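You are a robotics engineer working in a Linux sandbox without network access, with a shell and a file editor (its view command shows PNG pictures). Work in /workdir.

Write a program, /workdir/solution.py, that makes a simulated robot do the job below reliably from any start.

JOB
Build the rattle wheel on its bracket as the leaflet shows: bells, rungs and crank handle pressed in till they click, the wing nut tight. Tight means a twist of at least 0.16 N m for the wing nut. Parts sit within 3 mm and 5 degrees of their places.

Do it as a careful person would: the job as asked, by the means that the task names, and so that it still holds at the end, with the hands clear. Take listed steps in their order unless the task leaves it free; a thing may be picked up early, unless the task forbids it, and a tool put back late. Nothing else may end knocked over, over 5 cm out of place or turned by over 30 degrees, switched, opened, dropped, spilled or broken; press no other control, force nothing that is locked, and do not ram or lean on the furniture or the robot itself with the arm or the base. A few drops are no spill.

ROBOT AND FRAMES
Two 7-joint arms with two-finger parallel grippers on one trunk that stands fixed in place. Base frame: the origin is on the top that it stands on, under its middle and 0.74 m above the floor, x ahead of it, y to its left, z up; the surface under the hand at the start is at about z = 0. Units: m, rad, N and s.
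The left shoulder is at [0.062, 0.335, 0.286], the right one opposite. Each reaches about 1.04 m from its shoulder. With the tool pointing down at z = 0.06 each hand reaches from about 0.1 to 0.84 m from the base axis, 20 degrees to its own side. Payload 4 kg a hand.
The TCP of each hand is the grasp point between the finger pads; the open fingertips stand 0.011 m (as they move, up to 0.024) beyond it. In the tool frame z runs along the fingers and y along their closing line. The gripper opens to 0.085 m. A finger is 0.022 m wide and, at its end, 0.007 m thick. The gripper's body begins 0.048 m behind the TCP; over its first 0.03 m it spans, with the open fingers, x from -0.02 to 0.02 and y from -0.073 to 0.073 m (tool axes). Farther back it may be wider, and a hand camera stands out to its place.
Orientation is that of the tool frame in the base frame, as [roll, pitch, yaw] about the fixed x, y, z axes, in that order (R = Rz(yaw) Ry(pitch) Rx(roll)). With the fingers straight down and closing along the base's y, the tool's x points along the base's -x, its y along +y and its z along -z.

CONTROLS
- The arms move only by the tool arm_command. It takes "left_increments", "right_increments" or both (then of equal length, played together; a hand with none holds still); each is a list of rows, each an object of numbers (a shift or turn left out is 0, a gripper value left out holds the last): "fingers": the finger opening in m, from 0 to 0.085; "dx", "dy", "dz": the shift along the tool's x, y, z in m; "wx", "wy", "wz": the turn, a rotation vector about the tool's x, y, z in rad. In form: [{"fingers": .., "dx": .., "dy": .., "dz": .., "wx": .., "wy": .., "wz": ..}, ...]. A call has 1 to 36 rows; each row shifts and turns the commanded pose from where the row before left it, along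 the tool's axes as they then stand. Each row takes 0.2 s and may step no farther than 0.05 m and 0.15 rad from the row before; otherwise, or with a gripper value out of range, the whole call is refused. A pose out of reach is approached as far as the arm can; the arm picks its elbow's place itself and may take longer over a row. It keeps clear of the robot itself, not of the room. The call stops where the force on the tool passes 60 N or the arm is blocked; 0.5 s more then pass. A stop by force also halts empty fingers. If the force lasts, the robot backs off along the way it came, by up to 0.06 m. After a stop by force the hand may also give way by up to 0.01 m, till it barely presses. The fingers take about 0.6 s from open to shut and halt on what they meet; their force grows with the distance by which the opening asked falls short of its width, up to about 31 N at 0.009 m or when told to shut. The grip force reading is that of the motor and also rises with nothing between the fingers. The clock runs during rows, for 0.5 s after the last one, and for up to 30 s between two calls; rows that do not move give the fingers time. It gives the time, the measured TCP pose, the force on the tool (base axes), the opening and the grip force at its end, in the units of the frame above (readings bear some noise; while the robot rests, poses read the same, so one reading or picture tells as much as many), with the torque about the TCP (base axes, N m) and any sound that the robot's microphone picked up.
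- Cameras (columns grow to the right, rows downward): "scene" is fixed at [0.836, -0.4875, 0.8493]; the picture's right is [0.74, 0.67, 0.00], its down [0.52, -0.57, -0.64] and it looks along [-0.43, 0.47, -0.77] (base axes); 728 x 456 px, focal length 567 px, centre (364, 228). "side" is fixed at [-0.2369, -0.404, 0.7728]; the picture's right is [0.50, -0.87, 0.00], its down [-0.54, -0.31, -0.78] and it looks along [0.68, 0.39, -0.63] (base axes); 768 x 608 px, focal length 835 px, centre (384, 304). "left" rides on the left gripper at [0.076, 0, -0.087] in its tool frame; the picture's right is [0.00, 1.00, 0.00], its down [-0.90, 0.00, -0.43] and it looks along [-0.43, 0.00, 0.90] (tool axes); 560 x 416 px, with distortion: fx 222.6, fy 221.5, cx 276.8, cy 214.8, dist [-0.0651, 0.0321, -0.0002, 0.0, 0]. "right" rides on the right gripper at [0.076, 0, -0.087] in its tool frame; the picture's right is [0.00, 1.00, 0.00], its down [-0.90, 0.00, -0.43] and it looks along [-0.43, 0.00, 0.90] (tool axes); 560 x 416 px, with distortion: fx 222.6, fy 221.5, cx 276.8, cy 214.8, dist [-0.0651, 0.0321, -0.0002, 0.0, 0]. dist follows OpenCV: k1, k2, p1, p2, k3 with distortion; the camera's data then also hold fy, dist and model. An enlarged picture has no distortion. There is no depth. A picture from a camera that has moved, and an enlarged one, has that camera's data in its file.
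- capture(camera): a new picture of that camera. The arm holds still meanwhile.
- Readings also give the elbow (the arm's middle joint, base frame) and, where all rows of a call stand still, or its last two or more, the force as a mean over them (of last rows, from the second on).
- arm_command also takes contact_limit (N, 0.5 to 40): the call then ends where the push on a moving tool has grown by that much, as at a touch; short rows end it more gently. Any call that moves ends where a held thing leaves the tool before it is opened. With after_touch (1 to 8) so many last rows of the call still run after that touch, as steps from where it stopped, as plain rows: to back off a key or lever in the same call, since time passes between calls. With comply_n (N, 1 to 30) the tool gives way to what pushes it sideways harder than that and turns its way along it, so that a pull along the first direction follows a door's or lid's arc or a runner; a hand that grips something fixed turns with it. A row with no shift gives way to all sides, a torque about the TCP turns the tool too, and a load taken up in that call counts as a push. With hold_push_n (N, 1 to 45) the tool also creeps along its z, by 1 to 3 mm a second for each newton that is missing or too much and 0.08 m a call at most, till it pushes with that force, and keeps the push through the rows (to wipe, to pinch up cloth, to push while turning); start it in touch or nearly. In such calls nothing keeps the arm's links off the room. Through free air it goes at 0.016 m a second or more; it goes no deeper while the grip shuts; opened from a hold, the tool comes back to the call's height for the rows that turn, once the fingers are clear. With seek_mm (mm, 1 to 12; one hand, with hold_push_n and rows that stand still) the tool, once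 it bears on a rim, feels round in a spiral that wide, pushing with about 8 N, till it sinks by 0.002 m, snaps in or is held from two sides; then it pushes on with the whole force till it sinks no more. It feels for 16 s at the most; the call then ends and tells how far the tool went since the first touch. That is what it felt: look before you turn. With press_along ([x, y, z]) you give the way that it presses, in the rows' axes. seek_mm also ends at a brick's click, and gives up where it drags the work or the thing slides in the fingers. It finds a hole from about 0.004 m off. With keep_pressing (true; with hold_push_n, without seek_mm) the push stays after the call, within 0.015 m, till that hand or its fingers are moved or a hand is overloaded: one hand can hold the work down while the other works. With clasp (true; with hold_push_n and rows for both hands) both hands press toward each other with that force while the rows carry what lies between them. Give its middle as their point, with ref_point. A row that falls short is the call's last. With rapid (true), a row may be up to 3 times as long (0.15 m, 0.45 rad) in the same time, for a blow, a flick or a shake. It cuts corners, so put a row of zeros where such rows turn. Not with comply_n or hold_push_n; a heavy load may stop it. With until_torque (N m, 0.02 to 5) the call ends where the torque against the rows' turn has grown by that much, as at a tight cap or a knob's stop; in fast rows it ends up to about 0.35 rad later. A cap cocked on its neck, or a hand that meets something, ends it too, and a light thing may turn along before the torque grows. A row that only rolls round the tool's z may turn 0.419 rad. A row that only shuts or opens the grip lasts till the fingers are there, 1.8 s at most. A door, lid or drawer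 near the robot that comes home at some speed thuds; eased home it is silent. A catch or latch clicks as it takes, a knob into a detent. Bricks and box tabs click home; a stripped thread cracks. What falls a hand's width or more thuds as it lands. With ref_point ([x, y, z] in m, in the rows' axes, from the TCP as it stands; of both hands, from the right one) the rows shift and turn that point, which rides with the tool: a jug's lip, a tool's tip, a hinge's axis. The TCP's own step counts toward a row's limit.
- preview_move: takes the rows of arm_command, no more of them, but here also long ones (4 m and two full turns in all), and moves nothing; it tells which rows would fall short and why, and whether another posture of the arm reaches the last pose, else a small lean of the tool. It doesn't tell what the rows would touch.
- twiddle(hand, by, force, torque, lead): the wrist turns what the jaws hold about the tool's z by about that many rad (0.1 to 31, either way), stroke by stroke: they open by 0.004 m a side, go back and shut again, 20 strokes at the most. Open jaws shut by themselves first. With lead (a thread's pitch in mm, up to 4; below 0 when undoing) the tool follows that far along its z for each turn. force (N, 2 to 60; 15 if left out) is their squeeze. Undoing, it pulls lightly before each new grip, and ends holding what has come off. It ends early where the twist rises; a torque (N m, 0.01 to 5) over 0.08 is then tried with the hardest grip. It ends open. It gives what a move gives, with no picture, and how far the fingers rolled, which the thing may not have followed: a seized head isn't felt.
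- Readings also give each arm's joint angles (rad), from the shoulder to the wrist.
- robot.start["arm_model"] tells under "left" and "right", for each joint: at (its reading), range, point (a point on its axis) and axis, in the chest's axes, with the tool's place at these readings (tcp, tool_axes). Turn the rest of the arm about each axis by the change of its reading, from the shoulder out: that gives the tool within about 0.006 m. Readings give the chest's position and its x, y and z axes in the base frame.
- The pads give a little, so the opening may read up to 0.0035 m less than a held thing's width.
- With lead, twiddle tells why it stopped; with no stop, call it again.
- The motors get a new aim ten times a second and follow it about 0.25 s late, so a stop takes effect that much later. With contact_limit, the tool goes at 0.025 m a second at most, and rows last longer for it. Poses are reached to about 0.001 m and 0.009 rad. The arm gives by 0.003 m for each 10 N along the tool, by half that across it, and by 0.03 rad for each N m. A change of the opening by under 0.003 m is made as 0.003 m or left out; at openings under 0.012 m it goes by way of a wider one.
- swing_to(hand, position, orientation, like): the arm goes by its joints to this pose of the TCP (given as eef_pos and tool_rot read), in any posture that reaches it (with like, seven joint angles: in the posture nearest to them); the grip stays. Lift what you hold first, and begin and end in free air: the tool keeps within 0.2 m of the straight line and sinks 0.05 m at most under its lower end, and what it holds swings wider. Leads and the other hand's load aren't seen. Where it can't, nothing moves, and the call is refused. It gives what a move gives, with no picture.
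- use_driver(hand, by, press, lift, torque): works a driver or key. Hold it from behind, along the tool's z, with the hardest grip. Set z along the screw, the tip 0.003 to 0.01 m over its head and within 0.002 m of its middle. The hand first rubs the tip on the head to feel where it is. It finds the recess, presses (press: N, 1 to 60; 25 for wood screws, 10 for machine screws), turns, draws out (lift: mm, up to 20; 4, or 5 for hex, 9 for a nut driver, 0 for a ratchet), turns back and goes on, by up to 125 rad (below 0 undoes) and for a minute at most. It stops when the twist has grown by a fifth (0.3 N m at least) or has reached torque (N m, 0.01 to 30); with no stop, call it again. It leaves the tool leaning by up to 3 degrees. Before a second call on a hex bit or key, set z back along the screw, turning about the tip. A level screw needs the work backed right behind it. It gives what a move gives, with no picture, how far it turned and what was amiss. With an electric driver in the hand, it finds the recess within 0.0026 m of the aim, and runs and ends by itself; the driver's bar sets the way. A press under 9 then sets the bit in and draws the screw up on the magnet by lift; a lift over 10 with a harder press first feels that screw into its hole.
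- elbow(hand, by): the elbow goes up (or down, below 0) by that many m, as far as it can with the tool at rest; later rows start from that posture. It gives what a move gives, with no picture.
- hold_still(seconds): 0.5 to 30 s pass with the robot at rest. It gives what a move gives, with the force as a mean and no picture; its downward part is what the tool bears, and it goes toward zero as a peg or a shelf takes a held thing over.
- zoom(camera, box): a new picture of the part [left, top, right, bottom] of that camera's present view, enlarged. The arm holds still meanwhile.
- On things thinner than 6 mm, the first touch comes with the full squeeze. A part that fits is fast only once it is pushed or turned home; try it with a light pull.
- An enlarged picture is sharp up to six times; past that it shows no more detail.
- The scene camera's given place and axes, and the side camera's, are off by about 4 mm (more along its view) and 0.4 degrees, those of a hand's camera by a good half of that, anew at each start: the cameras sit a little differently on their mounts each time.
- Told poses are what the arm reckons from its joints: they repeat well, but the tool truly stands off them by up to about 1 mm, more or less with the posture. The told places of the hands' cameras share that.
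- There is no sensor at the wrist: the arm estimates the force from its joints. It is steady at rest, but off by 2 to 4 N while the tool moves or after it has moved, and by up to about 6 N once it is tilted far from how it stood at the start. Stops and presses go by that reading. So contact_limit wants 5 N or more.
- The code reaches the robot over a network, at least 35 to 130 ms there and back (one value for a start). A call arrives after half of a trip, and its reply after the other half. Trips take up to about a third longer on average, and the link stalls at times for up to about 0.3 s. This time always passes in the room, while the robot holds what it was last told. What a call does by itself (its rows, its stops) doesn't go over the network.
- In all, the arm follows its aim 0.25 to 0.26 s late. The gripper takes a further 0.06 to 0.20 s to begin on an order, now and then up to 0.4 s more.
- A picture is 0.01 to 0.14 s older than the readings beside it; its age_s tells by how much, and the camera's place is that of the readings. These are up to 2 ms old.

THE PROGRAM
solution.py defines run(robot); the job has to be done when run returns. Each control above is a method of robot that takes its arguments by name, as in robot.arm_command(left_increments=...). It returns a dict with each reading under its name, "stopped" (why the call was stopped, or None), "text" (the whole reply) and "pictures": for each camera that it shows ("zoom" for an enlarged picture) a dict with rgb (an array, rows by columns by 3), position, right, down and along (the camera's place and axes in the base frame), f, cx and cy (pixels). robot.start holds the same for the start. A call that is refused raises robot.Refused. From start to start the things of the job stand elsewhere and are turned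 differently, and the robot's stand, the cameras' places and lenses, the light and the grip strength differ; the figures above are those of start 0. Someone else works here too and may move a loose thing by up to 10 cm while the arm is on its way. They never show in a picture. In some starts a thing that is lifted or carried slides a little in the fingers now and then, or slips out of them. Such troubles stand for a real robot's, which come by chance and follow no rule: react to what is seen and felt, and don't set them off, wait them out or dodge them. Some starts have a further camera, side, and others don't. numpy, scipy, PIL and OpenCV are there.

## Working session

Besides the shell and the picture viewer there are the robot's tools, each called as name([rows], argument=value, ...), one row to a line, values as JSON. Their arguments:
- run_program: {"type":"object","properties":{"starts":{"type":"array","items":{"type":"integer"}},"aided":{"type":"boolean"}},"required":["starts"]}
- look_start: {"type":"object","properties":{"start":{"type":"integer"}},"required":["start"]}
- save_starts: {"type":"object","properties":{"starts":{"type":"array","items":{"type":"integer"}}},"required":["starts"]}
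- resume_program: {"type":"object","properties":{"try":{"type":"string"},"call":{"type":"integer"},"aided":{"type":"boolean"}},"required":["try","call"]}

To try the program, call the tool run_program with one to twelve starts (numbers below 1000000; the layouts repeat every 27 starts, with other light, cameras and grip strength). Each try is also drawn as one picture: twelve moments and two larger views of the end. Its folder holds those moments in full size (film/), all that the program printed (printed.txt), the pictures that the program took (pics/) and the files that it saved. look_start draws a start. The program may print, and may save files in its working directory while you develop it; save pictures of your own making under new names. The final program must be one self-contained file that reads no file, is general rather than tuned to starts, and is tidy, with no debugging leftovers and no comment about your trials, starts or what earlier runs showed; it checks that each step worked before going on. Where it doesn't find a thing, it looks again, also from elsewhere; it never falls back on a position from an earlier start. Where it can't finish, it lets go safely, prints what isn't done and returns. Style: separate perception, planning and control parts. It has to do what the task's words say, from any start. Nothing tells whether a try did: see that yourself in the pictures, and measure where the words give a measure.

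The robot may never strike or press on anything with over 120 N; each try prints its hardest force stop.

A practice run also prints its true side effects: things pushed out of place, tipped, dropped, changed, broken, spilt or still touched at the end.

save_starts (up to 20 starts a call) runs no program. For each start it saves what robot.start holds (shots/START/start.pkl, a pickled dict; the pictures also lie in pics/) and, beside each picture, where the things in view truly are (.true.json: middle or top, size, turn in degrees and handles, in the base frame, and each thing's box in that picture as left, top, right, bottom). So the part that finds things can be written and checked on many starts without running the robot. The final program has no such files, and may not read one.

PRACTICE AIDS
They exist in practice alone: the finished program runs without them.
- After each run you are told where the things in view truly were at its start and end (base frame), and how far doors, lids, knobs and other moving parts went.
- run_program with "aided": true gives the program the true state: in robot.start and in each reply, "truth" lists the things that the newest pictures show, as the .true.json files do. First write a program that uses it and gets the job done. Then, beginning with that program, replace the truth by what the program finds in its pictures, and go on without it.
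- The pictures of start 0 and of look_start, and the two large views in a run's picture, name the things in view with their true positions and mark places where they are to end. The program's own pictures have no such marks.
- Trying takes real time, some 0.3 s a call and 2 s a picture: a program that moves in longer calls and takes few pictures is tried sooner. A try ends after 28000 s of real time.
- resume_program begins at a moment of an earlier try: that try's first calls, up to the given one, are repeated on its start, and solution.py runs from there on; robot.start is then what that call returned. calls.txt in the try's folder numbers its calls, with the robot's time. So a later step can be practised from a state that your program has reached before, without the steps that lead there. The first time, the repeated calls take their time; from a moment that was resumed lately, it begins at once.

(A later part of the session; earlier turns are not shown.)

```bash
cd /workdir; ls; ls src dev; wc src/*; cat src/10_geometry.py src/20_models.py
```

```text
dev
pics
runs
shots
solution.py
src
start0
tmp
dev:
__pycache__
base.py
build.sh
chk1.py
chk2.py
dv.py
e1.py
e2.py
g1.py
g2.py
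g3.py
g4.py
geo.py
hand.py
hubp.pkl
k1.py
k2.py
lg
m.py
ml.py
montage.py
sol.py
t1.py
t2.py
t3.py
t4.py
t5.py
t6.py
t7.py
v.py
wrap.py
x1.py
x2.py
x3.py
x4.py
x5.py
x6.py
x7.py
x8.py

src:
10_geometry.py
20_models.py
30_perception.py
50_planning.py
60_control.py
70_job.py
  249  1218 10185 src/10_geometry.py
  128   942  6531 src/20_models.py
  344  2149 17361 src/30_perception.py
  270  1813 13772 src/50_planning.py
  183  1071  9180 src/60_control.py
  614  3142 28853 src/70_job.py
 1788 10335 85882 total
"""Builds the rattle wheel on its bracket, in the order of the leaflet.

Parts of this file: geometry, the models of the things, perception, planning, control, the job.
Lengths are in mm and angles in rad; poses are 4 x 4 matrices in the robot's base frame.
"""
import functools
from collections import namedtuple

import cv2
import numpy as np
from scipy.ndimage import gaussian_filter1d, maximum_filter
from scipy.optimize import least_squares
from scipy.spatial.transform import Rotation

# ======================================================================================
# Geometry
# ======================================================================================

DEG = np.pi / 180
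TURN = 2 * np.pi


def shift(x=0.0, y=0.0, z=0.0):
    pose = np.eye(4)
    pose[:3, 3] = x, y, z
    return pose


def twist(step):
    """The pose made of a shift (first three numbers) and a rotation vector (last three)."""
    pose = shift(*step[:3])
    pose[:3, :3] = Rotation.from_rotvec(step[3:]).as_matrix()
    return pose


def untwist(pose):
    return np.r_[pose[:3, 3], Rotation.from_matrix(pose[:3, :3]).as_rotvec()]


def about(axis, angle):
    i, j = {'x': (1, 2), 'y': (2, 0), 'z': (0, 1)}[axis]
    pose = np.eye(4)
    pose[i, i] = pose[j, j] = np.cos(angle)
    pose[j, i], pose[i, j] = np.sin(angle), -np.sin(angle)
    return pose


def upright(x, y, z, yaw=0.0):
    return shift(x, y, z) @ about('z', yaw)


def on_circle(radius, angle, z=0.0):
    return shift(radius * np.cos(angle), radius * np.sin(angle), z)


def inverse(pose):
    result = np.eye(4)
    result[:3, :3] = pose[:3, :3].T
    result[:3, 3] = -pose[:3, :3].T @ pose[:3, 3]
    return result


def apply(pose, points):
    return np.asarray(points, float) @ pose[:3, :3].T + pose[:3, 3]


def bearing(vector):
    return float(np.arctan2(vector[1], vector[0]))


def yaw_of(pose):
    return bearing(pose[:2, 0])


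def lean_of(pose):
    """The angle between a pose's z and the vertical."""
    return float(np.arccos(np.clip(pose[2, 2], -1, 1)))


def apart(a, b):
    """The level distance of two poses."""
    return float(np.linalg.norm(a[:2, 3] - b[:2, 3]))


def wrap(angle, period=TURN):
    return (angle + period / 2) % period - period / 2


def unit(vectors):
    return vectors / np.maximum(np.linalg.norm(vectors, axis=-1, keepdims=True), 1e-12)


class Solids:
    """A set of boxes and cylinders, to tell what hides a point and what is in the way."""

    def __init__(self, items=()):
        self.items = list(items)  # (pose of the middle, half sizes, is a cylinder)

    @staticmethod
    def box(x, y, z):
        low, high = np.sort(np.array([x, y, z], float)).T
        return Solids([(shift(*(low + high) / 2), (high - low) / 2, False)])

    @staticmethod
    def cylinder(radius, z):
        return Solids([(shift(z=np.mean(z)), np.array([radius, radius, np.ptp(z) / 2]), True)])

    def __add__(self, other):
        return Solids(self.items + other.items)

    def moved(self, pose):
        return Solids((pose @ middle, half, curved) for middle, half, curved in self.items)

    def distances(self, points, far=30.0):
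        """For each solid, how near the points come to it: below 0 inside, `far` at the most."""
        result = np.full(len(self.items), far)
        for index, (middle, half, curved) in enumerate(self.items):
            offsets = points - middle[:3, 3]
            offsets = offsets[np.einsum('ij,ij->i', offsets, offsets) < (np.linalg.norm(half) + far) ** 2]
            if not len(offsets):
                continue
            local = np.abs(offsets @ middle[:3, :3])
            if curved:
                beyond = np.c_[np.hypot(local[:, 0], local[:, 1]) - half[0], local[:, 2] - half[2]]
            else:
                beyond = local - half
            outside = np.linalg.norm(np.maximum(beyond, 0), axis=1)
            result[index] = min(far, (outside + np.minimum(beyond.max(1), 0)).min())
        return result

    def hide(self, eye, points, slack=0.15):
        """Which of the points the solids hide from the eye."""
        if not self.items or not len(points):
            return np.zeros(len(points), bool)
        middles, half, curved = (np.array(column) for column in zip(*self.items))
        half = np.maximum(half - slack, 1e-3)[:, None]
        start = np.einsum('mi,mij->mj', eye - middles[:, :3, 3], middles[:, :3, :3])[:, None]
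        ray = (points - eye) @ middles[:, :3, :3]
        ray[np.abs(ray) < 1e-9] = 1e-9
        one, other = (-half - start) / ray, (half - start) / ray
        enter, leave = np.minimum(one, other).max(2), np.maximum(one, other).min(2)
        a = (ray[..., :2] ** 2).sum(2)
        b = (ray[..., :2] * start[..., :2]).sum(2)
        square = b * b - a * ((start[..., :2] ** 2).sum(2) - half[..., 0] ** 2)
        root = np.sqrt(np.maximum(square, 0))
        enter = np.where(curved[:, None], np.maximum(enter, (-b - root) / a), enter)
        leave = np.where(curved[:, None], np.minimum(leave, (-b + root) / a), leave)
        return ((enter < leave) & (enter < 1) & (leave > 0)).any(0)

    def surface(self, step):
        """Points on the solids' surfaces."""
        clouds = [np.zeros((0, 3))]
        for middle, half, curved in self.items:
            axes = [np.linspace(-h, h, int(np.ceil(2 * h / step)) + 1) for h in half]
            if curved:
                angles = np.linspace(0, TURN, max(8, int(TURN * half[0] / step)), endpoint=False)
                ring = np.c_[np.cos(angles), np.sin(angles)]
                layers = [(half[0], z) for z in axes[2]]
                layers += [(r, z) for r in np.arange(0, half[0] - step / 2, step) for z in axes[2][[0, -1]]]
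                cloud = np.vstack([np.c_[r * ring, np.full(len(ring), z)] for r, z in layers])
            else:
                cloud = np.stack(np.meshgrid(*axes), -1).reshape(-1, 3)
                cloud = cloud[(np.abs(cloud) > half - 1e-6).any(1)]
            clouds.append(apply(middle, cloud))
        return np.vstack(clouds)


class Lathe:
    """A turned surface. Its profile of (radius, height) runs with the material on its left."""

    def __init__(self, *profile):
        self.profile = np.array(profile, float)
        along = np.diff(self.profile, axis=0)
        self.lengths = np.linalg.norm(along, axis=1)
        self.normals = unit(along)[:, ::-1] * [1, -1]

    def edges(self, eye, step):
        """Points and directions of the outline and the creases that show to the eye."""
        range_, toward = max(np.hypot(eye[0], eye[1]), 1e-6), bearing(eye)
        points, directions = [np.zeros((0, 3))], [np.zeros((0, 3))]
        for (r, z), before, after in zip(self.profile[1:-1], self.normals, self.normals[1:]):
            angles = np.linspace(0, TURN, max(10, int(TURN * r / step)), endpoint=False)
            sight = np.c_[range_ * np.cos(angles) - r, np.full(len(angles), eye[2] - z)]
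            front_before, front_after = sight @ before > 0, sight @ after > 0
            convex = before[0] * after[1] - before[1] * after[0] > 0
            shown = (convex & (front_before != front_after)) | (front_before & front_after & (before @ after < 0.5))
            angles = angles[shown] + toward
            points.append(np.c_[r * np.cos(angles), r * np.sin(angles), np.full(len(angles), z)])
            directions.append(np.c_[-np.sin(angles), np.cos(angles), np.zeros(len(angles))])
        for a, b, normal, length in zip(self.profile, self.profile[1:], self.normals, self.lengths):
            cosine = (a[0] - normal[1] * (eye[2] - a[1]) / max(normal[0], 1e-6)) / range_
            count = int(round(length / step))
            if normal[0] < 0.05 or abs(cosine) >= 1 or not count:
                continue
            r, z = (a + (b - a) * (np.arange(count)[:, None] + 0.5) / count).T
            for angle in toward + np.arccos(cosine) * np.array([1, -1]):
                out = np.array([np.cos(angle), np.sin(angle)])
                points.append(np.c_[r[:, None] * out, z])
                directions.append(np.tile(np.r_[-normal[1] * out, normal[0]], (count, 1)))
        return np.vstack(points), np.vstack(directions)


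class Outline:
    """Straight edges through a row of corners."""

    def __init__(self, corners, closed=True):
        corners = np.array(corners, float)
        self.corners = np.vstack([corners, corners[:1]]) if closed else corners

    def edges(self, eye, step):
        along = np.diff(self.corners, axis=0)
        ends = np.r_[0, np.cumsum(np.linalg.norm(along, axis=1))]
        count = max(2, int(ends[-1] / step))
        spots = (np.arange(count) + 0.5) / count * ends[-1]
        side = np.searchsorted(ends, spots) - 1
        directions = unit(along)[side]
        return self.corners[side] + directions * (spots - ends[side])[:, None], directions


class Shape:
    """A rigid thing: the pieces whose edges can be seen, and the solids that fill it."""

    def __init__(self, name, pieces, solids, level, hull=None):
        self.name = name
        self.pieces = [p if isinstance(p, tuple) else (p, np.eye(4)) for p in pieces]
        self.solids = solids  # lies within the thing
        self.hull = hull or solids  # holds the thing
        self.level = level  # the height at which most of its edges lie
        self.cloud = self.hull.surface(5.0)
        self.radius, self.height = np.hypot(*self.cloud[:, :2].T).max(), self.cloud[:, 2].max()

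    def edges(self, pose, eye, step):
        points, directions = [], []
        for piece, place in self.pieces:
            at = pose @ place
            p, d = piece.edges(apply(inverse(at), eye), step)
            points.append(apply(at, p))
            directions.append(d @ at[:3, :3].T)
        return np.vstack(points), np.vstack(directions)

    def joined(self, others):
        """This shape with others, given as (shape, pose in this one's frame), as one thing."""
        pieces, solids = list(self.pieces), self.solids
        for other, place in others:
            pieces += [(piece, place @ at) for piece, at in other.pieces]
            solids = solids + other.solids.moved(place)
        return Shape(self.name, pieces, solids, self.level)


# ======================================================================================
# The things of the job. Each has its origin in the middle of its underside.
# ======================================================================================

AXLE_TOP = 130.0
AXLE_SHOULDER = 121.5  # where the thread ends
RUNG_CIRCLE, BELL_CIRCLE = 44.0, 26.0
HOLE_ANGLES = [(30 + 60 * k) * DEG for k in range(6)]  # a disc's x axis runs through its pegs
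CRANK_FROM_EYE = -60 * DEG  # the leaflet's view from above
LEAFLET_FACE = shift(y=-96.5) @ about('x', 60 * DEG)


def stack(*cylinders):
    return sum((Solids.cylinder(radius, (low, high)) for radius, low, high in cylinders), Solids())


def hole(radius, z):
    return Lathe((radius + 1, z), (radius, z), (radius, z - 1))


def ring(name, radius, height):
    side = Lathe((4.4, 1), (4.4, 0), (radius, 0), (radius, height), (4.4, height), (4.4, height - 1))
    return Shape(name, [side], stack((radius, 0, height)), height)


def peg(radius, foot, top):
    side = Lathe((radius + 1, foot), (radius, foot), (radius, top - 0.8), (radius - 0.8, top), (0, top))
    return Shape('peg', [side], stack((radius - 0.3, foot, top)), top)


def disc(name, thickness, boss, height, bore):
    side = Lathe((0, 0), (57, 0), (58, 1), (58, thickness - 1), (57, thickness), (boss, thickness),
                 (boss, height - 1), (boss - 1, height), (4.4, height), (4.4, height - 1))
    holes = [(hole(bore, thickness), on_circle(RUNG_CIRCLE, angle)) for angle in HOLE_ANGLES]
    solids = stack((57, 0, thickness), (boss - 0.5, thickness, height))
    return Shape(name, [side] + holes, solids, thickness, stack((58, 0, thickness), (boss, thickness, height)))


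def bell():
    ball = [(10 * np.cos(a), 18 + 10 * np.sin(a)) for a in np.arange(-52.5, 90, 15) * DEG]
    belt = [(10.4, 17.4), (10.6, 18), (10.4, 18.6)]
    side = Lathe((0, 0), (6, 0), *ball[:4], *belt, *ball[4:], (0, 28))
    solids = stack((5.9, 0, 26), (8, 12, 24), (9.3, 14.5, 21.5), (10.4, 17.4, 18.6))
    return Shape('bell', [side], solids, 18, stack((6, 0, 10), (10, 10, 28)))


def wing_nut():
    side = Lathe((4.25, 1), (4.25, 0), (8.4, 0), (8.8, 0.4), (8.8, 9.6), (8.4, 10), (4.25, 10), (4.25, 9))
    wing = Outline([(8.8, 0, 2.1), (12.7, 0, 3.4), (19, 0, 12.6), (17.8, 0, 19), (12.7, 0, 19), (7.2, 0, 10)], False)
    wings = [(wing, about('z', angle) @ shift(y=y)) for angle in (0, np.pi) for y in (-1.7, 1.7)]
    blade = Solids.box((-6, 6), (-1.7, 1.7), (-4.2, 4.2)).moved(shift(13, 0, 10.5) @ about('y', -57 * DEG))
    solids = stack((8.5, 0, 10)) + blade + blade.moved(about('z', np.pi))
    return Shape('wing nut', [side] + wings, solids, 10, stack((8.8, 0, 10)) + Solids.box((-19, 19), (-2, 2), (4, 19)))


def bracket():
    nose = [(61 + 35 * np.cos(a), 35 * np.sin(a), 15.5) for a in np.linspace(-90, 90, 11) * DEG]
    tail = [(-85 - 10 * np.sin(a), side * 25 + 10 * np.cos(a), 15.5)
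            for side, start in ((1, 0), (-1, 90)) for a in np.linspace(start, start + 90, 4) * DEG]
    head = Lathe((5, 16), (4.2, 16), (4.2, 16.6), (3, 17.6), (0, 17.6))
    screws = [(head, shift(x, y)) for x, y in ((-81, 22), (-81, -22), (62, 0))]
    solids = Solids.box((-85, 61), (-34, 34), (0, 15)) + AXLE.solids
    hull = Solids.box((-95, 96), (-35, 35), (0, 17)) + stack((10, 16, 86)).moved(shift(82))
    return Shape('bracket', [Outline(nose + tail)] + screws + AXLE.pieces, solids, 15.5, hull)


def holder():
    top = Outline([(-75, -100, 20), (75, -100, 20), (75, 100, 20), (-75, 100, 20)])
    board = Solids.box((-75, 75), (-100, 100), (0, 19.8))
    pins = [stack((3, 20, 32)).moved(shift(x, y)) for x in (-50, 0, 50) for y in (-75, -25)]
    return Shape('holder', [top], board, 20, sum(pins, board))


def leaflet():
    sheet = Outline([(-210, 0, 0), (210, 0, 0), (210, 306, 0), (-210, 306, 0)])
    solids = Solids.box((-210, 210), (0, 306), (-2, 0)).moved(LEAFLET_FACE)
    hull = Solids.box((-222, 222), (0, 316), (-30, 8)).moved(LEAFLET_FACE)
    hull += Solids.box((-222, 222), (-100, 105), (0, 8))
    return Shape('leaflet', [(sheet, LEAFLET_FACE)], solids, 130, hull)


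AXLE = Shape('axle', [Lathe((5, 16), (4, 16), (4, AXLE_TOP - 1), (3, AXLE_TOP), (0, AXLE_TOP))],
             stack((4, 16, AXLE_TOP)), AXLE_TOP)
BRACKET, HOLDER, LEAFLET = bracket(), holder(), leaflet()
SPACER, WASHER = ring('spacer', 10, 14), ring('washer', 12, 6)
HUB, COVER = disc('hub disc', 12, 13, 58, 6.15), disc('cover disc', 10, 14, 26, 6.6)
PEGS = {HUB: (peg(2.5, 12, 20), [shift(BELL_CIRCLE), shift(-BELL_CIRCLE)]),
        COVER: (peg(3, 10, 20), [shift(RUNG_CIRCLE)])}
BELL, NUT = bell(), wing_nut()
RUNG = Shape('rung', [Lathe((0, 0), (4.6, 0), (6, 1.4), (6, 62.6), (4.6, 64), (0, 64))],
             stack((5.9, 1, 63)), 50, stack((6, 0, 64)))
CRANK = Shape('crank handle',
              [Lathe((0, 0), (7.5, 0), (7.5, 11), (9.5, 17.3), (9.5, 26.2), (8, 29), (6, 30), (0, 30))],
              stack((7.4, 0, 29), (9.4, 17.5, 26)), 24, stack((7.5, 0, 12), (9.5, 12, 30)))

# What the holder offers, and where.
HOLDER_SEATS = ([(SPACER, shift(-50, -75, 20)), (WASHER, shift(0, -75, 26)), (NUT, upright(50, -75, 20, 80 * DEG)),
                 (BELL, shift(-50, -25, 20)), (BELL, shift(0, -25, 20)), (CRANK, shift(50, -25, 20))]
                + [(RUNG, shift(x, y, 5)) for y in (25, 75) for x in (-50, 0, 50)])
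FULL_HOLDER = HOLDER.joined(HOLDER_SEATS)

# The gripper, in the tool frame.
WRIST_BEHIND_TCP, UPPER_ARM, FOREARM = 309.5, 420.8, 314.3
CAMERA_MOUNT = shift(75.67, 0, -87.2) @ about('z', 90 * DEG) @ about('x', -25.5 * DEG)


def fingertip(gap):
    """How far the fingertips stand beyond the TCP."""
    return np.sqrt(57.5 ** 2 - (gap / 2 - 5.7) ** 2) - 33.2


def fingers(gap):
    half, tip = gap / 2, fingertip(gap)
    finger = (Solids.box((-11, 11), (half, half + 8), (tip - 38, tip))
              + Solids.box((-13.5, 13.5), (half + 4, half + 18), (tip - 48, tip - 24))
              + Solids.box((-19.5, 19.5), (half + 4, half + 34), (tip - 62, tip - 40))
              + Solids.box((-19.5, 19.5), (10, 62 + half / 4), (-90, tip - 58)))
    return finger + finger.moved(about('z', np.pi))


@functools.lru_cache(maxsize=None)
def hand_cloud(gap):
    """Points on the gripper, its camera and the wrist."""
    body = Solids.box((-20, 20), (-40, 40), (-80, -48)) + Solids.box((35, 102), (-28, 28), (-140, -72))
    return np.vstack([fingers(gap).surface(6), body.surface(7), stack((41, -140, -78)).surface(12),
                      stack((47, -355, -140)).surface(22)])
```

```bash
cd /workdir; cat src/30_perception.py
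```

```text
# ======================================================================================
# Perception: the things' edges are matched to those in the pictures
# ======================================================================================

Fix = namedtuple('Fix', 'pose support weight count')
NO_FIX = Fix(np.eye(4), 0.0, np.zeros((6, 6)), 0)

# How far a fit may move a thing, along and about the axes of a frame (mm, rad).
ON_ITS_LEVEL = (20, 20, 0, 0, 0, 0.3)
UPRIGHT = (20, 20, 20, 0, 0, 0.3)
ANY_WAY = (20, 20, 20, 0.3, 0.3, 0.3)
CLUTTER = 0.45  # the support that chance edges can give a wrong pose


class View:
    """A picture without distortion, with the pose of the camera that took it."""

    def __init__(self, picture, camera=None, screens=Solids()):
        if camera is None:
            u, _, vt = np.linalg.svd(np.array([picture[axis] for axis in ('right', 'down', 'along')]).T)
            camera = shift(*np.array(picture['position']) * 1000)
            camera[:3, :3] = u @ vt
        self.camera, self.eye, self.screens = camera, camera[:3, 3], screens
        self.image = cv2.GaussianBlur(np.asarray(picture['rgb'], np.float32), (0, 0), 0.7)
        self.focal = float(picture['f'])
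        self.centre = np.array([picture['cx'], picture['cy']], float) - 0.5
        self.size = np.array(self.image.shape[1::-1])
        slope = np.linalg.norm(self.image[1:] - self.image[:-1], axis=2)
        self.grain = max(0.6, float(np.percentile(slope, 30)))

    def project(self, points):
        local = (points - self.eye) @ self.camera[:3, :3]
        return local[..., :2] / np.maximum(local[..., 2:], 1.0) * self.focal + self.centre

    def holds(self, pixels, border=3):
        return ((pixels > border) & (pixels < self.size - 1 - border)).all(-1)

    def pixel_size(self, point):
        return max((point - self.eye) @ self.camera[:3, 2], 1.0) / self.focal

    def onto_level(self, points, z):
        """Where the lines of sight through the points meet the height z."""
        rays = points - self.eye
        return self.eye + rays * ((z - self.eye[2]) / np.minimum(rays[..., 2:], -1e-6))

    def sample(self, pixels, image=None):
        return cv2.remap(self.image if image is None else image, np.clip(pixels, -9, 9999).astype(np.float32), None,
                         cv2.INTER_LINEAR, borderMode=cv2.BORDER_REPLICATE)

    def colours(self, points):
        return self.sample(self.project(np.asarray(points, float))[None])[0]

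    def visible_edges(self, shape, pose, screens, spacing):
        """The shape's edge points in sight, about `spacing` pixels apart, and their directions."""
        step = spacing * self.pixel_size(apply(pose, (0, 0, shape.level)))
        points, directions = shape.edges(pose, self.eye, step)
        keep = self.holds(self.project(points))
        points, directions = points[keep], directions[keep]
        keep = ~(shape.solids.moved(pose).hide(self.eye, points) | (screens + self.screens).hide(self.eye, points, 0))
        return points[keep], directions[keep]


class EdgeProbe:
    """The picture's edges across each visible edge point of a shape."""

    def __init__(self, view, shape, pose, screens, width):
        self.view = view
        points, directions = view.visible_edges(shape, pose, screens, 4.0)
        self.local = apply(inverse(pose), points)
        self.pixels = view.project(points)
        along = unit(view.project(points + 0.01 * directions) - self.pixels)
        self.across = along[:, ::-1] * [1, -1]
        steps = np.arange(-width - 1, width + 1.01, 0.5)
        self.offsets = self.strengths = np.zeros((len(points), 1))
        if not len(points):
            return
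        line = self.pixels[:, None] + self.across[:, None] * steps[:, None]
        bands = [view.sample(line + along[:, None] * aside) for aside in (-1.5, 0, 1.5)]
        slope = 2 * np.linalg.norm(gaussian_filter1d(sum(bands) / 3, 1.2, axis=1, order=1, mode='nearest'), axis=2)
        askew = np.linalg.norm(bands[2] - bands[0], axis=2)[:, 1:-1] / 3
        before, here, after = slope[:, :-2], slope[:, 1:-1], slope[:, 2:]
        peak = (here > before) & (here >= after) & (askew < 0.5 * here)
        self.offsets = steps[1:-1] + 0.25 * (before - after) / np.minimum(before - 2 * here + after, -1e-6) * peak
        self.strengths = np.where(peak, here ** 2 / (here ** 2 + (2.5 * view.grain) ** 2), 0)

    def match(self, pose, blur):
        """For a pose: the points, their pixel errors, their weights, and the error per mm of shift."""
        view, points = self.view, apply(pose, self.local)
        pixels = view.project(points)
        errors = ((pixels - self.pixels) * self.across).sum(1)[:, None] - self.offsets
        merit = self.strengths / (1 + (errors / blur) ** 2) ** 2
        best = np.arange(len(points)), merit.argmax(1)
        depth = (points - view.eye) @ view.camera[:3, 2]
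        slope = np.c_[self.across * view.focal, -((pixels - view.centre) * self.across).sum(1)] / depth[:, None]
        return points, errors[best], merit[best], slope @ view.camera[:3, :3].T


def fit(views, shape, guess, freedom, screens=Solids(), axes=np.eye(3), widths=(9, 5, 3)):
    """Moves a shape from a guess till its edges lie on those in the views.

    The fix tells the share of its edges that the pictures bear out (support) and the
    information about a shift and turn of the shape along `axes` (weight).
    """
    freedom = np.array(freedom, float)
    free, pose, moved = freedom > 0, guess.copy(), np.zeros(6)
    for width in widths:
        probes = [EdgeProbe(view, shape, pose, screens, width) for view in views]
        if sum(len(probe.local) for probe in probes) < 12:
            return NO_FIX._replace(pose=guess)
        for blur in np.geomspace(width, width / 2.5, 6):
            points, errors, merits, slopes = map(np.concatenate, zip(*(p.match(pose, blur) for p in probes)))
            rows = np.c_[slopes @ axes, np.cross(points - pose[:3, 3], slopes) @ axes]
            weight = (rows.T * merits) @ rows / blur ** 2
            pull = (rows.T * merits) @ errors / blur ** 2
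            prior = 1 / freedom[free] ** 2
            step = np.zeros(6)
            step[free] = -np.linalg.solve(weight[np.ix_(free, free)] + np.diag(prior), pull[free] + prior * moved[free])
            moved += step
            pose[:3, 3] += axes @ step[:3]
            pose[:3, :3] = Rotation.from_rotvec(axes @ step[3:]).as_matrix() @ pose[:3, :3]
    merits = np.concatenate([probe.match(pose, 3.0)[2] for probe in probes])
    return Fix(pose, float(merits.mean()), weight, len(merits))


def sweep(view, shape, guess, reach, yaws=(0.0,), count=1, screens=Solids()):
    """The likeliest (score, pose) of a shape slid up to `reach` from a guess and turned by the yaws."""
    middle = apply(guess, (0, 0, shape.level))
    cell = max(view.pixel_size(middle), min(shape.radius / 30, reach / 10))
    stencils = []
    for yaw in yaws:
        pose = shift(*middle) @ about('z', yaw) @ shift(*-middle) @ guess
        points, directions = view.visible_edges(shape, pose, screens, 1.5 * cell / view.pixel_size(middle))
        spots, ahead = view.onto_level(points, middle[2]), view.onto_level(points + 0.01 * directions, middle[2])
        if len(spots) >= 8:
            stencils.append((pose, spots - middle, unit(ahead - spots), np.zeros(len(spots), int)))
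    return match_stencils(view, stencils, [middle], cell, reach, count) if stencils else []


def scan(view, shape, middle, reach, levels, yaws, count):
    """As sweep, but far and wide: by the shape's level edges, which look alike wherever it stands."""
    cell = max(2.0, shape.radius / 60)
    points, directions = shape.edges(np.eye(4), np.array([0, 0, 2000.0]), 1.5 * cell)
    misses = np.abs(points[:, 2:] - np.array(levels))
    keep = (misses.min(1) < 1.5) & (np.abs(directions[:, 2]) < 0.01)
    stencils = [(upright(*middle, 0, yaw), apply(about('z', yaw), points[keep]),
                 apply(about('z', yaw), directions[keep]), misses.argmin(1)[keep]) for yaw in yaws]
    return match_stencils(view, stencils, [np.r_[middle, z] for z in levels], cell, reach, count)


def match_stencils(view, stencils, middles, cell, reach, count):
    """Slides stencils (pose, spots, directions, level of each spot) over the picture redrawn from above."""
    span = int(max(np.abs(spots[:, :2]).max() for _, spots, _, _ in stencils) / cell) + 2
    inner = int(reach / cell) + 1
    fields = [edge_field(view, middle, cell, span + inner) for middle in middles]
    best, which = np.full((2 * inner + 1,) * 2, -1.0, np.float32), np.zeros((2 * inner + 1,) * 2, int)
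    for index, (_, spots, along, levels) in enumerate(stencils):
        kernels = np.zeros((len(fields), 2 * span + 1, 2 * span + 1, 2), np.float32)
        columns, rows = np.round(spots[:, :2] / cell).astype(int).T + span
        doubled = np.c_[along[:, 1] ** 2 - along[:, 0] ** 2, -2 * along[:, 0] * along[:, 1]]
        np.add.at(kernels, (levels, rows, columns), doubled / len(spots))
        score = sum(cv2.matchTemplate(field, kernel, cv2.TM_CCORR) for field, kernel in zip(fields, kernels))
        which[score > best] = index
        best = np.maximum(best, score)
    rows, columns = np.nonzero(best == maximum_filter(best, max(3, span // 3)))
    order = np.argsort(-best[rows, columns])[:count]
    return [(float(best[r, c]), shift((c - inner) * cell, (r - inner) * cell) @ stencils[which[r, c]][0])
            for r, c in zip(rows[order], columns[order])]


def edge_field(view, middle, cell, half):
    """The directions of the picture's edges on a level square, as doubled angles."""
    steps = np.arange(-half, half + 1) * cell
    grid = np.stack(np.meshgrid(steps, steps, [0.0]), -1)[:, :, 0] + middle
    pixels = view.project(grid)
    coarser = cell / view.pixel_size(middle)
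    image = cv2.GaussianBlur(view.image, (0, 0), 0.45 * coarser) if coarser > 1.3 else view.image
    plan = view.sample(pixels, image)
    gx, gy = cv2.Scharr(plan, -1, 1, 0) / 32, cv2.Scharr(plan, -1, 0, 1) / 32
    field = np.dstack([(gx * gx - gy * gy).sum(2), (2 * gx * gy).sum(2)])
    power = (gx * gx + gy * gy).sum(2)
    floor = np.maximum((3 * view.grain) ** 2, 0.15 * cv2.dilate(power, np.ones((5, 5), np.uint8)))
    field *= (view.holds(pixels) / (power + floor))[..., None]
    return cv2.GaussianBlur(field.astype(np.float32), (0, 0), 0.7)


def calibrate_mount(sightings):
    """The hand camera's true pose on the tool, and the pose of the thing that it saw.

    Each sighting is (tool pose, camera pose taken for it, fix); the thing stands on the table.
    """
    whiteners = []
    for tool, _, fix in sightings:
        lever = np.eye(6)
        lever[:3, 3:] = np.cross(np.eye(3), tool[:3, 3] - fix.pose[:3, 3])
        wobble = lever @ np.diag([0.2, 0.2, 0.2, 1e-3, 1e-3, 1e-3]) ** 2 @ lever.T
        spread = np.linalg.inv(fix.weight / 4 + np.diag(1 / np.array(ANY_WAY) ** 2)) + wobble
        whiteners.append(np.linalg.inv(np.linalg.cholesky(spread)))
    first = sightings[0][2].pose
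    start = upright(*first[:2, 3], 0, yaw_of(first))
    scale = np.array([2.5, 2.5, 2.5, 0.004, 0.004, 0.004, 50, 50, 1.0, 0.002, 0.002, 1])

    def unpack(x):
        return CAMERA_MOUNT @ twist((x * scale)[:6]), start @ twist((x * scale)[6:])

    def errors(x):
        mount, thing = unpack(x)
        misses = []
        for (tool, camera, fix), whitener in zip(sightings, whiteners):
            expected = camera @ inverse(tool @ mount) @ thing
            misses.append(whitener @ np.r_[expected[:3, 3] - fix.pose[:3, 3],
                                           untwist(expected @ inverse(fix.pose))[3:]])
        return np.concatenate([x] + misses)

    solution = least_squares(errors, np.zeros(12), loss='soft_l1', f_scale=2.0)
    return unpack(solution.x) + (float(np.sqrt(np.mean(solution.fun[12:] ** 2))),)


def redness(colour):
    return (colour[0] - colour[1]) / (colour[0] + colour[1] + 1)


def face_colour(view, pose, radius, z):
    """The middling colour on a circle about a thing's axis."""
    angles = np.linspace(0, TURN, 24, endpoint=False)
    return np.median(view.colours(apply(pose, np.c_[radius * np.cos(angles), radius * np.sin(angles), [z] * 24])), 0)


def colour_fits(view, shape, pose):
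    """The two discs have like edges; the hub is the red one."""
    if shape not in (HUB, COVER):
        return True
    return (redness(face_colour(view, pose, 33, shape.level)) > 0.24) == (shape is HUB)


def share_in_sight(view, shape, fix):
    step = 4 * view.pixel_size(apply(fix.pose, (0, 0, shape.level)))
    return fix.count / max(len(shape.edges(fix.pose, view.eye, step)[0]), 1)


def find_on_table(views, shape, middle, reach, screens=Solids()):
    """Where a large thing may stand within reach of a spot: (score, pose), the likeliest first."""
    levels, period, step, flips = {
        HUB: ([12], 60, 10, 1), COVER: ([10], 60, 10, 1), BRACKET: ([15.5], 180, 3, 2),
        FULL_HOLDER: ([20], 180, 3, 2), LEAFLET: ([0, 265], 360, 2, 1)}[shape]

    def judge(view, pose):
        fix = fit([view], shape, pose, ON_ITS_LEVEL, screens, widths=(8, 4, 3))
        faces = shape is not LEAFLET or apply(inverse(fix.pose @ LEAFLET_FACE), view.eye)[2] > 100
        if faces and share_in_sight(view, shape, fix) > 0.4 and colour_fits(view, shape, fix.pose):
            return fix
        return None

    found = []
    for view in views:
        poses = [pose for _, pose in scan(view, shape, middle, reach, levels, np.arange(0, period, step) * DEG, 14)]
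        fixes = [judge(view, pose @ about('z', flip * np.pi)) for pose in poses for flip in range(flips)]
        for fix in sorted(filter(None, fixes), key=lambda fix: -fix.support)[:4]:
            agreeing = [fix]
            for other in views:
                if other is not view:
                    agreeing += filter(None, [judge(other, pose) for _, pose in sweep(other, shape, fix.pose, 22)])
            agreeing = [each for each in agreeing if each is fix or each.support > CLUTTER]
            pose = fix.pose.copy()
            pose[:3, 3] = np.mean([each.pose[:3, 3] for each in agreeing], axis=0)
            found.append((sum(each.support - CLUTTER for each in agreeing), pose))
    return sorted(found, key=lambda entry: -entry[0])


def locate(view, shape, guess, reach, yaws, freedom, screens):
    """The best fix of a shape near a guess."""
    best = NO_FIX._replace(pose=guess)
    for _, pose in sweep(view, shape, guess, reach, yaws, 3, screens):
        sight = apply(pose, (0, 0, shape.level)) - view.eye
        for rise in (0, 3, -3) if freedom[2] > 2 else (0,):
            fix = fit([view], shape, shift(*sight * rise / sight[2]) @ pose, freedom, screens)
            best = max(best, fix, key=lambda each: each.support)
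            if best.support > 0.8:
                return best
    return best


def turn_to_pegs(view, shape, pose, screens):
    """A disc's pose turned by whole holes till its pegs lie where they show; None if they do not show."""
    peg_shape, places = PEGS[shape]
    screens = screens + shape.solids.moved(pose)
    scores = []
    for turn in range(6 // len(places)):
        fixes = [fit([view], peg_shape, pose @ about('z', turn * 60 * DEG) @ place, (0.3, 0.3, 0, 0, 0, 0), screens,
                     widths=(3,)) for place in places]
        scores.append(max(fix.support for fix in fixes))
    second, first = np.sort(scores)[-2:]
    return pose @ about('z', np.argmax(scores) * 60 * DEG) if first > max(0.4, second + 0.15) else None


class Thing:
    """Something whose place is known; it moves with its carrier, if it has one."""

    def __init__(self, shape, pose, carrier=None):
        self.shape, self.mounted = shape, False
        self.put(pose, carrier)

    def put(self, pose, carrier=None):
        self.carrier, self.local = carrier, inverse(carrier.pose) @ pose if carrier else pose

    @property
    def pose(self):
        return self.carrier.pose @ self.local if self.carrier else self.local

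    def rides_on(self, other):
        return self is other or isinstance(self.carrier, Thing) and self.carrier.rides_on(other)


class World:
    """What is known of the things on the table."""

    def __init__(self):
        self.things = []

    def add(self, shape, pose, carrier=None):
        self.things.append(Thing(shape, pose, carrier))
        return self.things[-1]

    def all(self, shape):
        return [thing for thing in self.things if thing.shape is shape]

    def one(self, shape):
        return self.all(shape)[0]

    def apart_from(self, subject):
        return [thing for thing in self.things if subject is None or not thing.rides_on(subject)]

    def screens(self, subject=None):
        """What may hide the subject."""
        return sum((thing.shape.solids.moved(thing.pose) for thing in self.apart_from(subject)), Solids())

    def obstacles(self, subject=None):
        return sum((thing.shape.hull.moved(thing.pose) for thing in self.apart_from(subject)), Solids())

    def assembly(self, subject):
        """One shape for a thing and all that it carries."""
        riders = [thing for thing in self.things if thing is not subject and thing.rides_on(subject)]
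        return subject.shape.joined([(thing.shape, inverse(subject.pose) @ thing.pose) for thing in riders])
```

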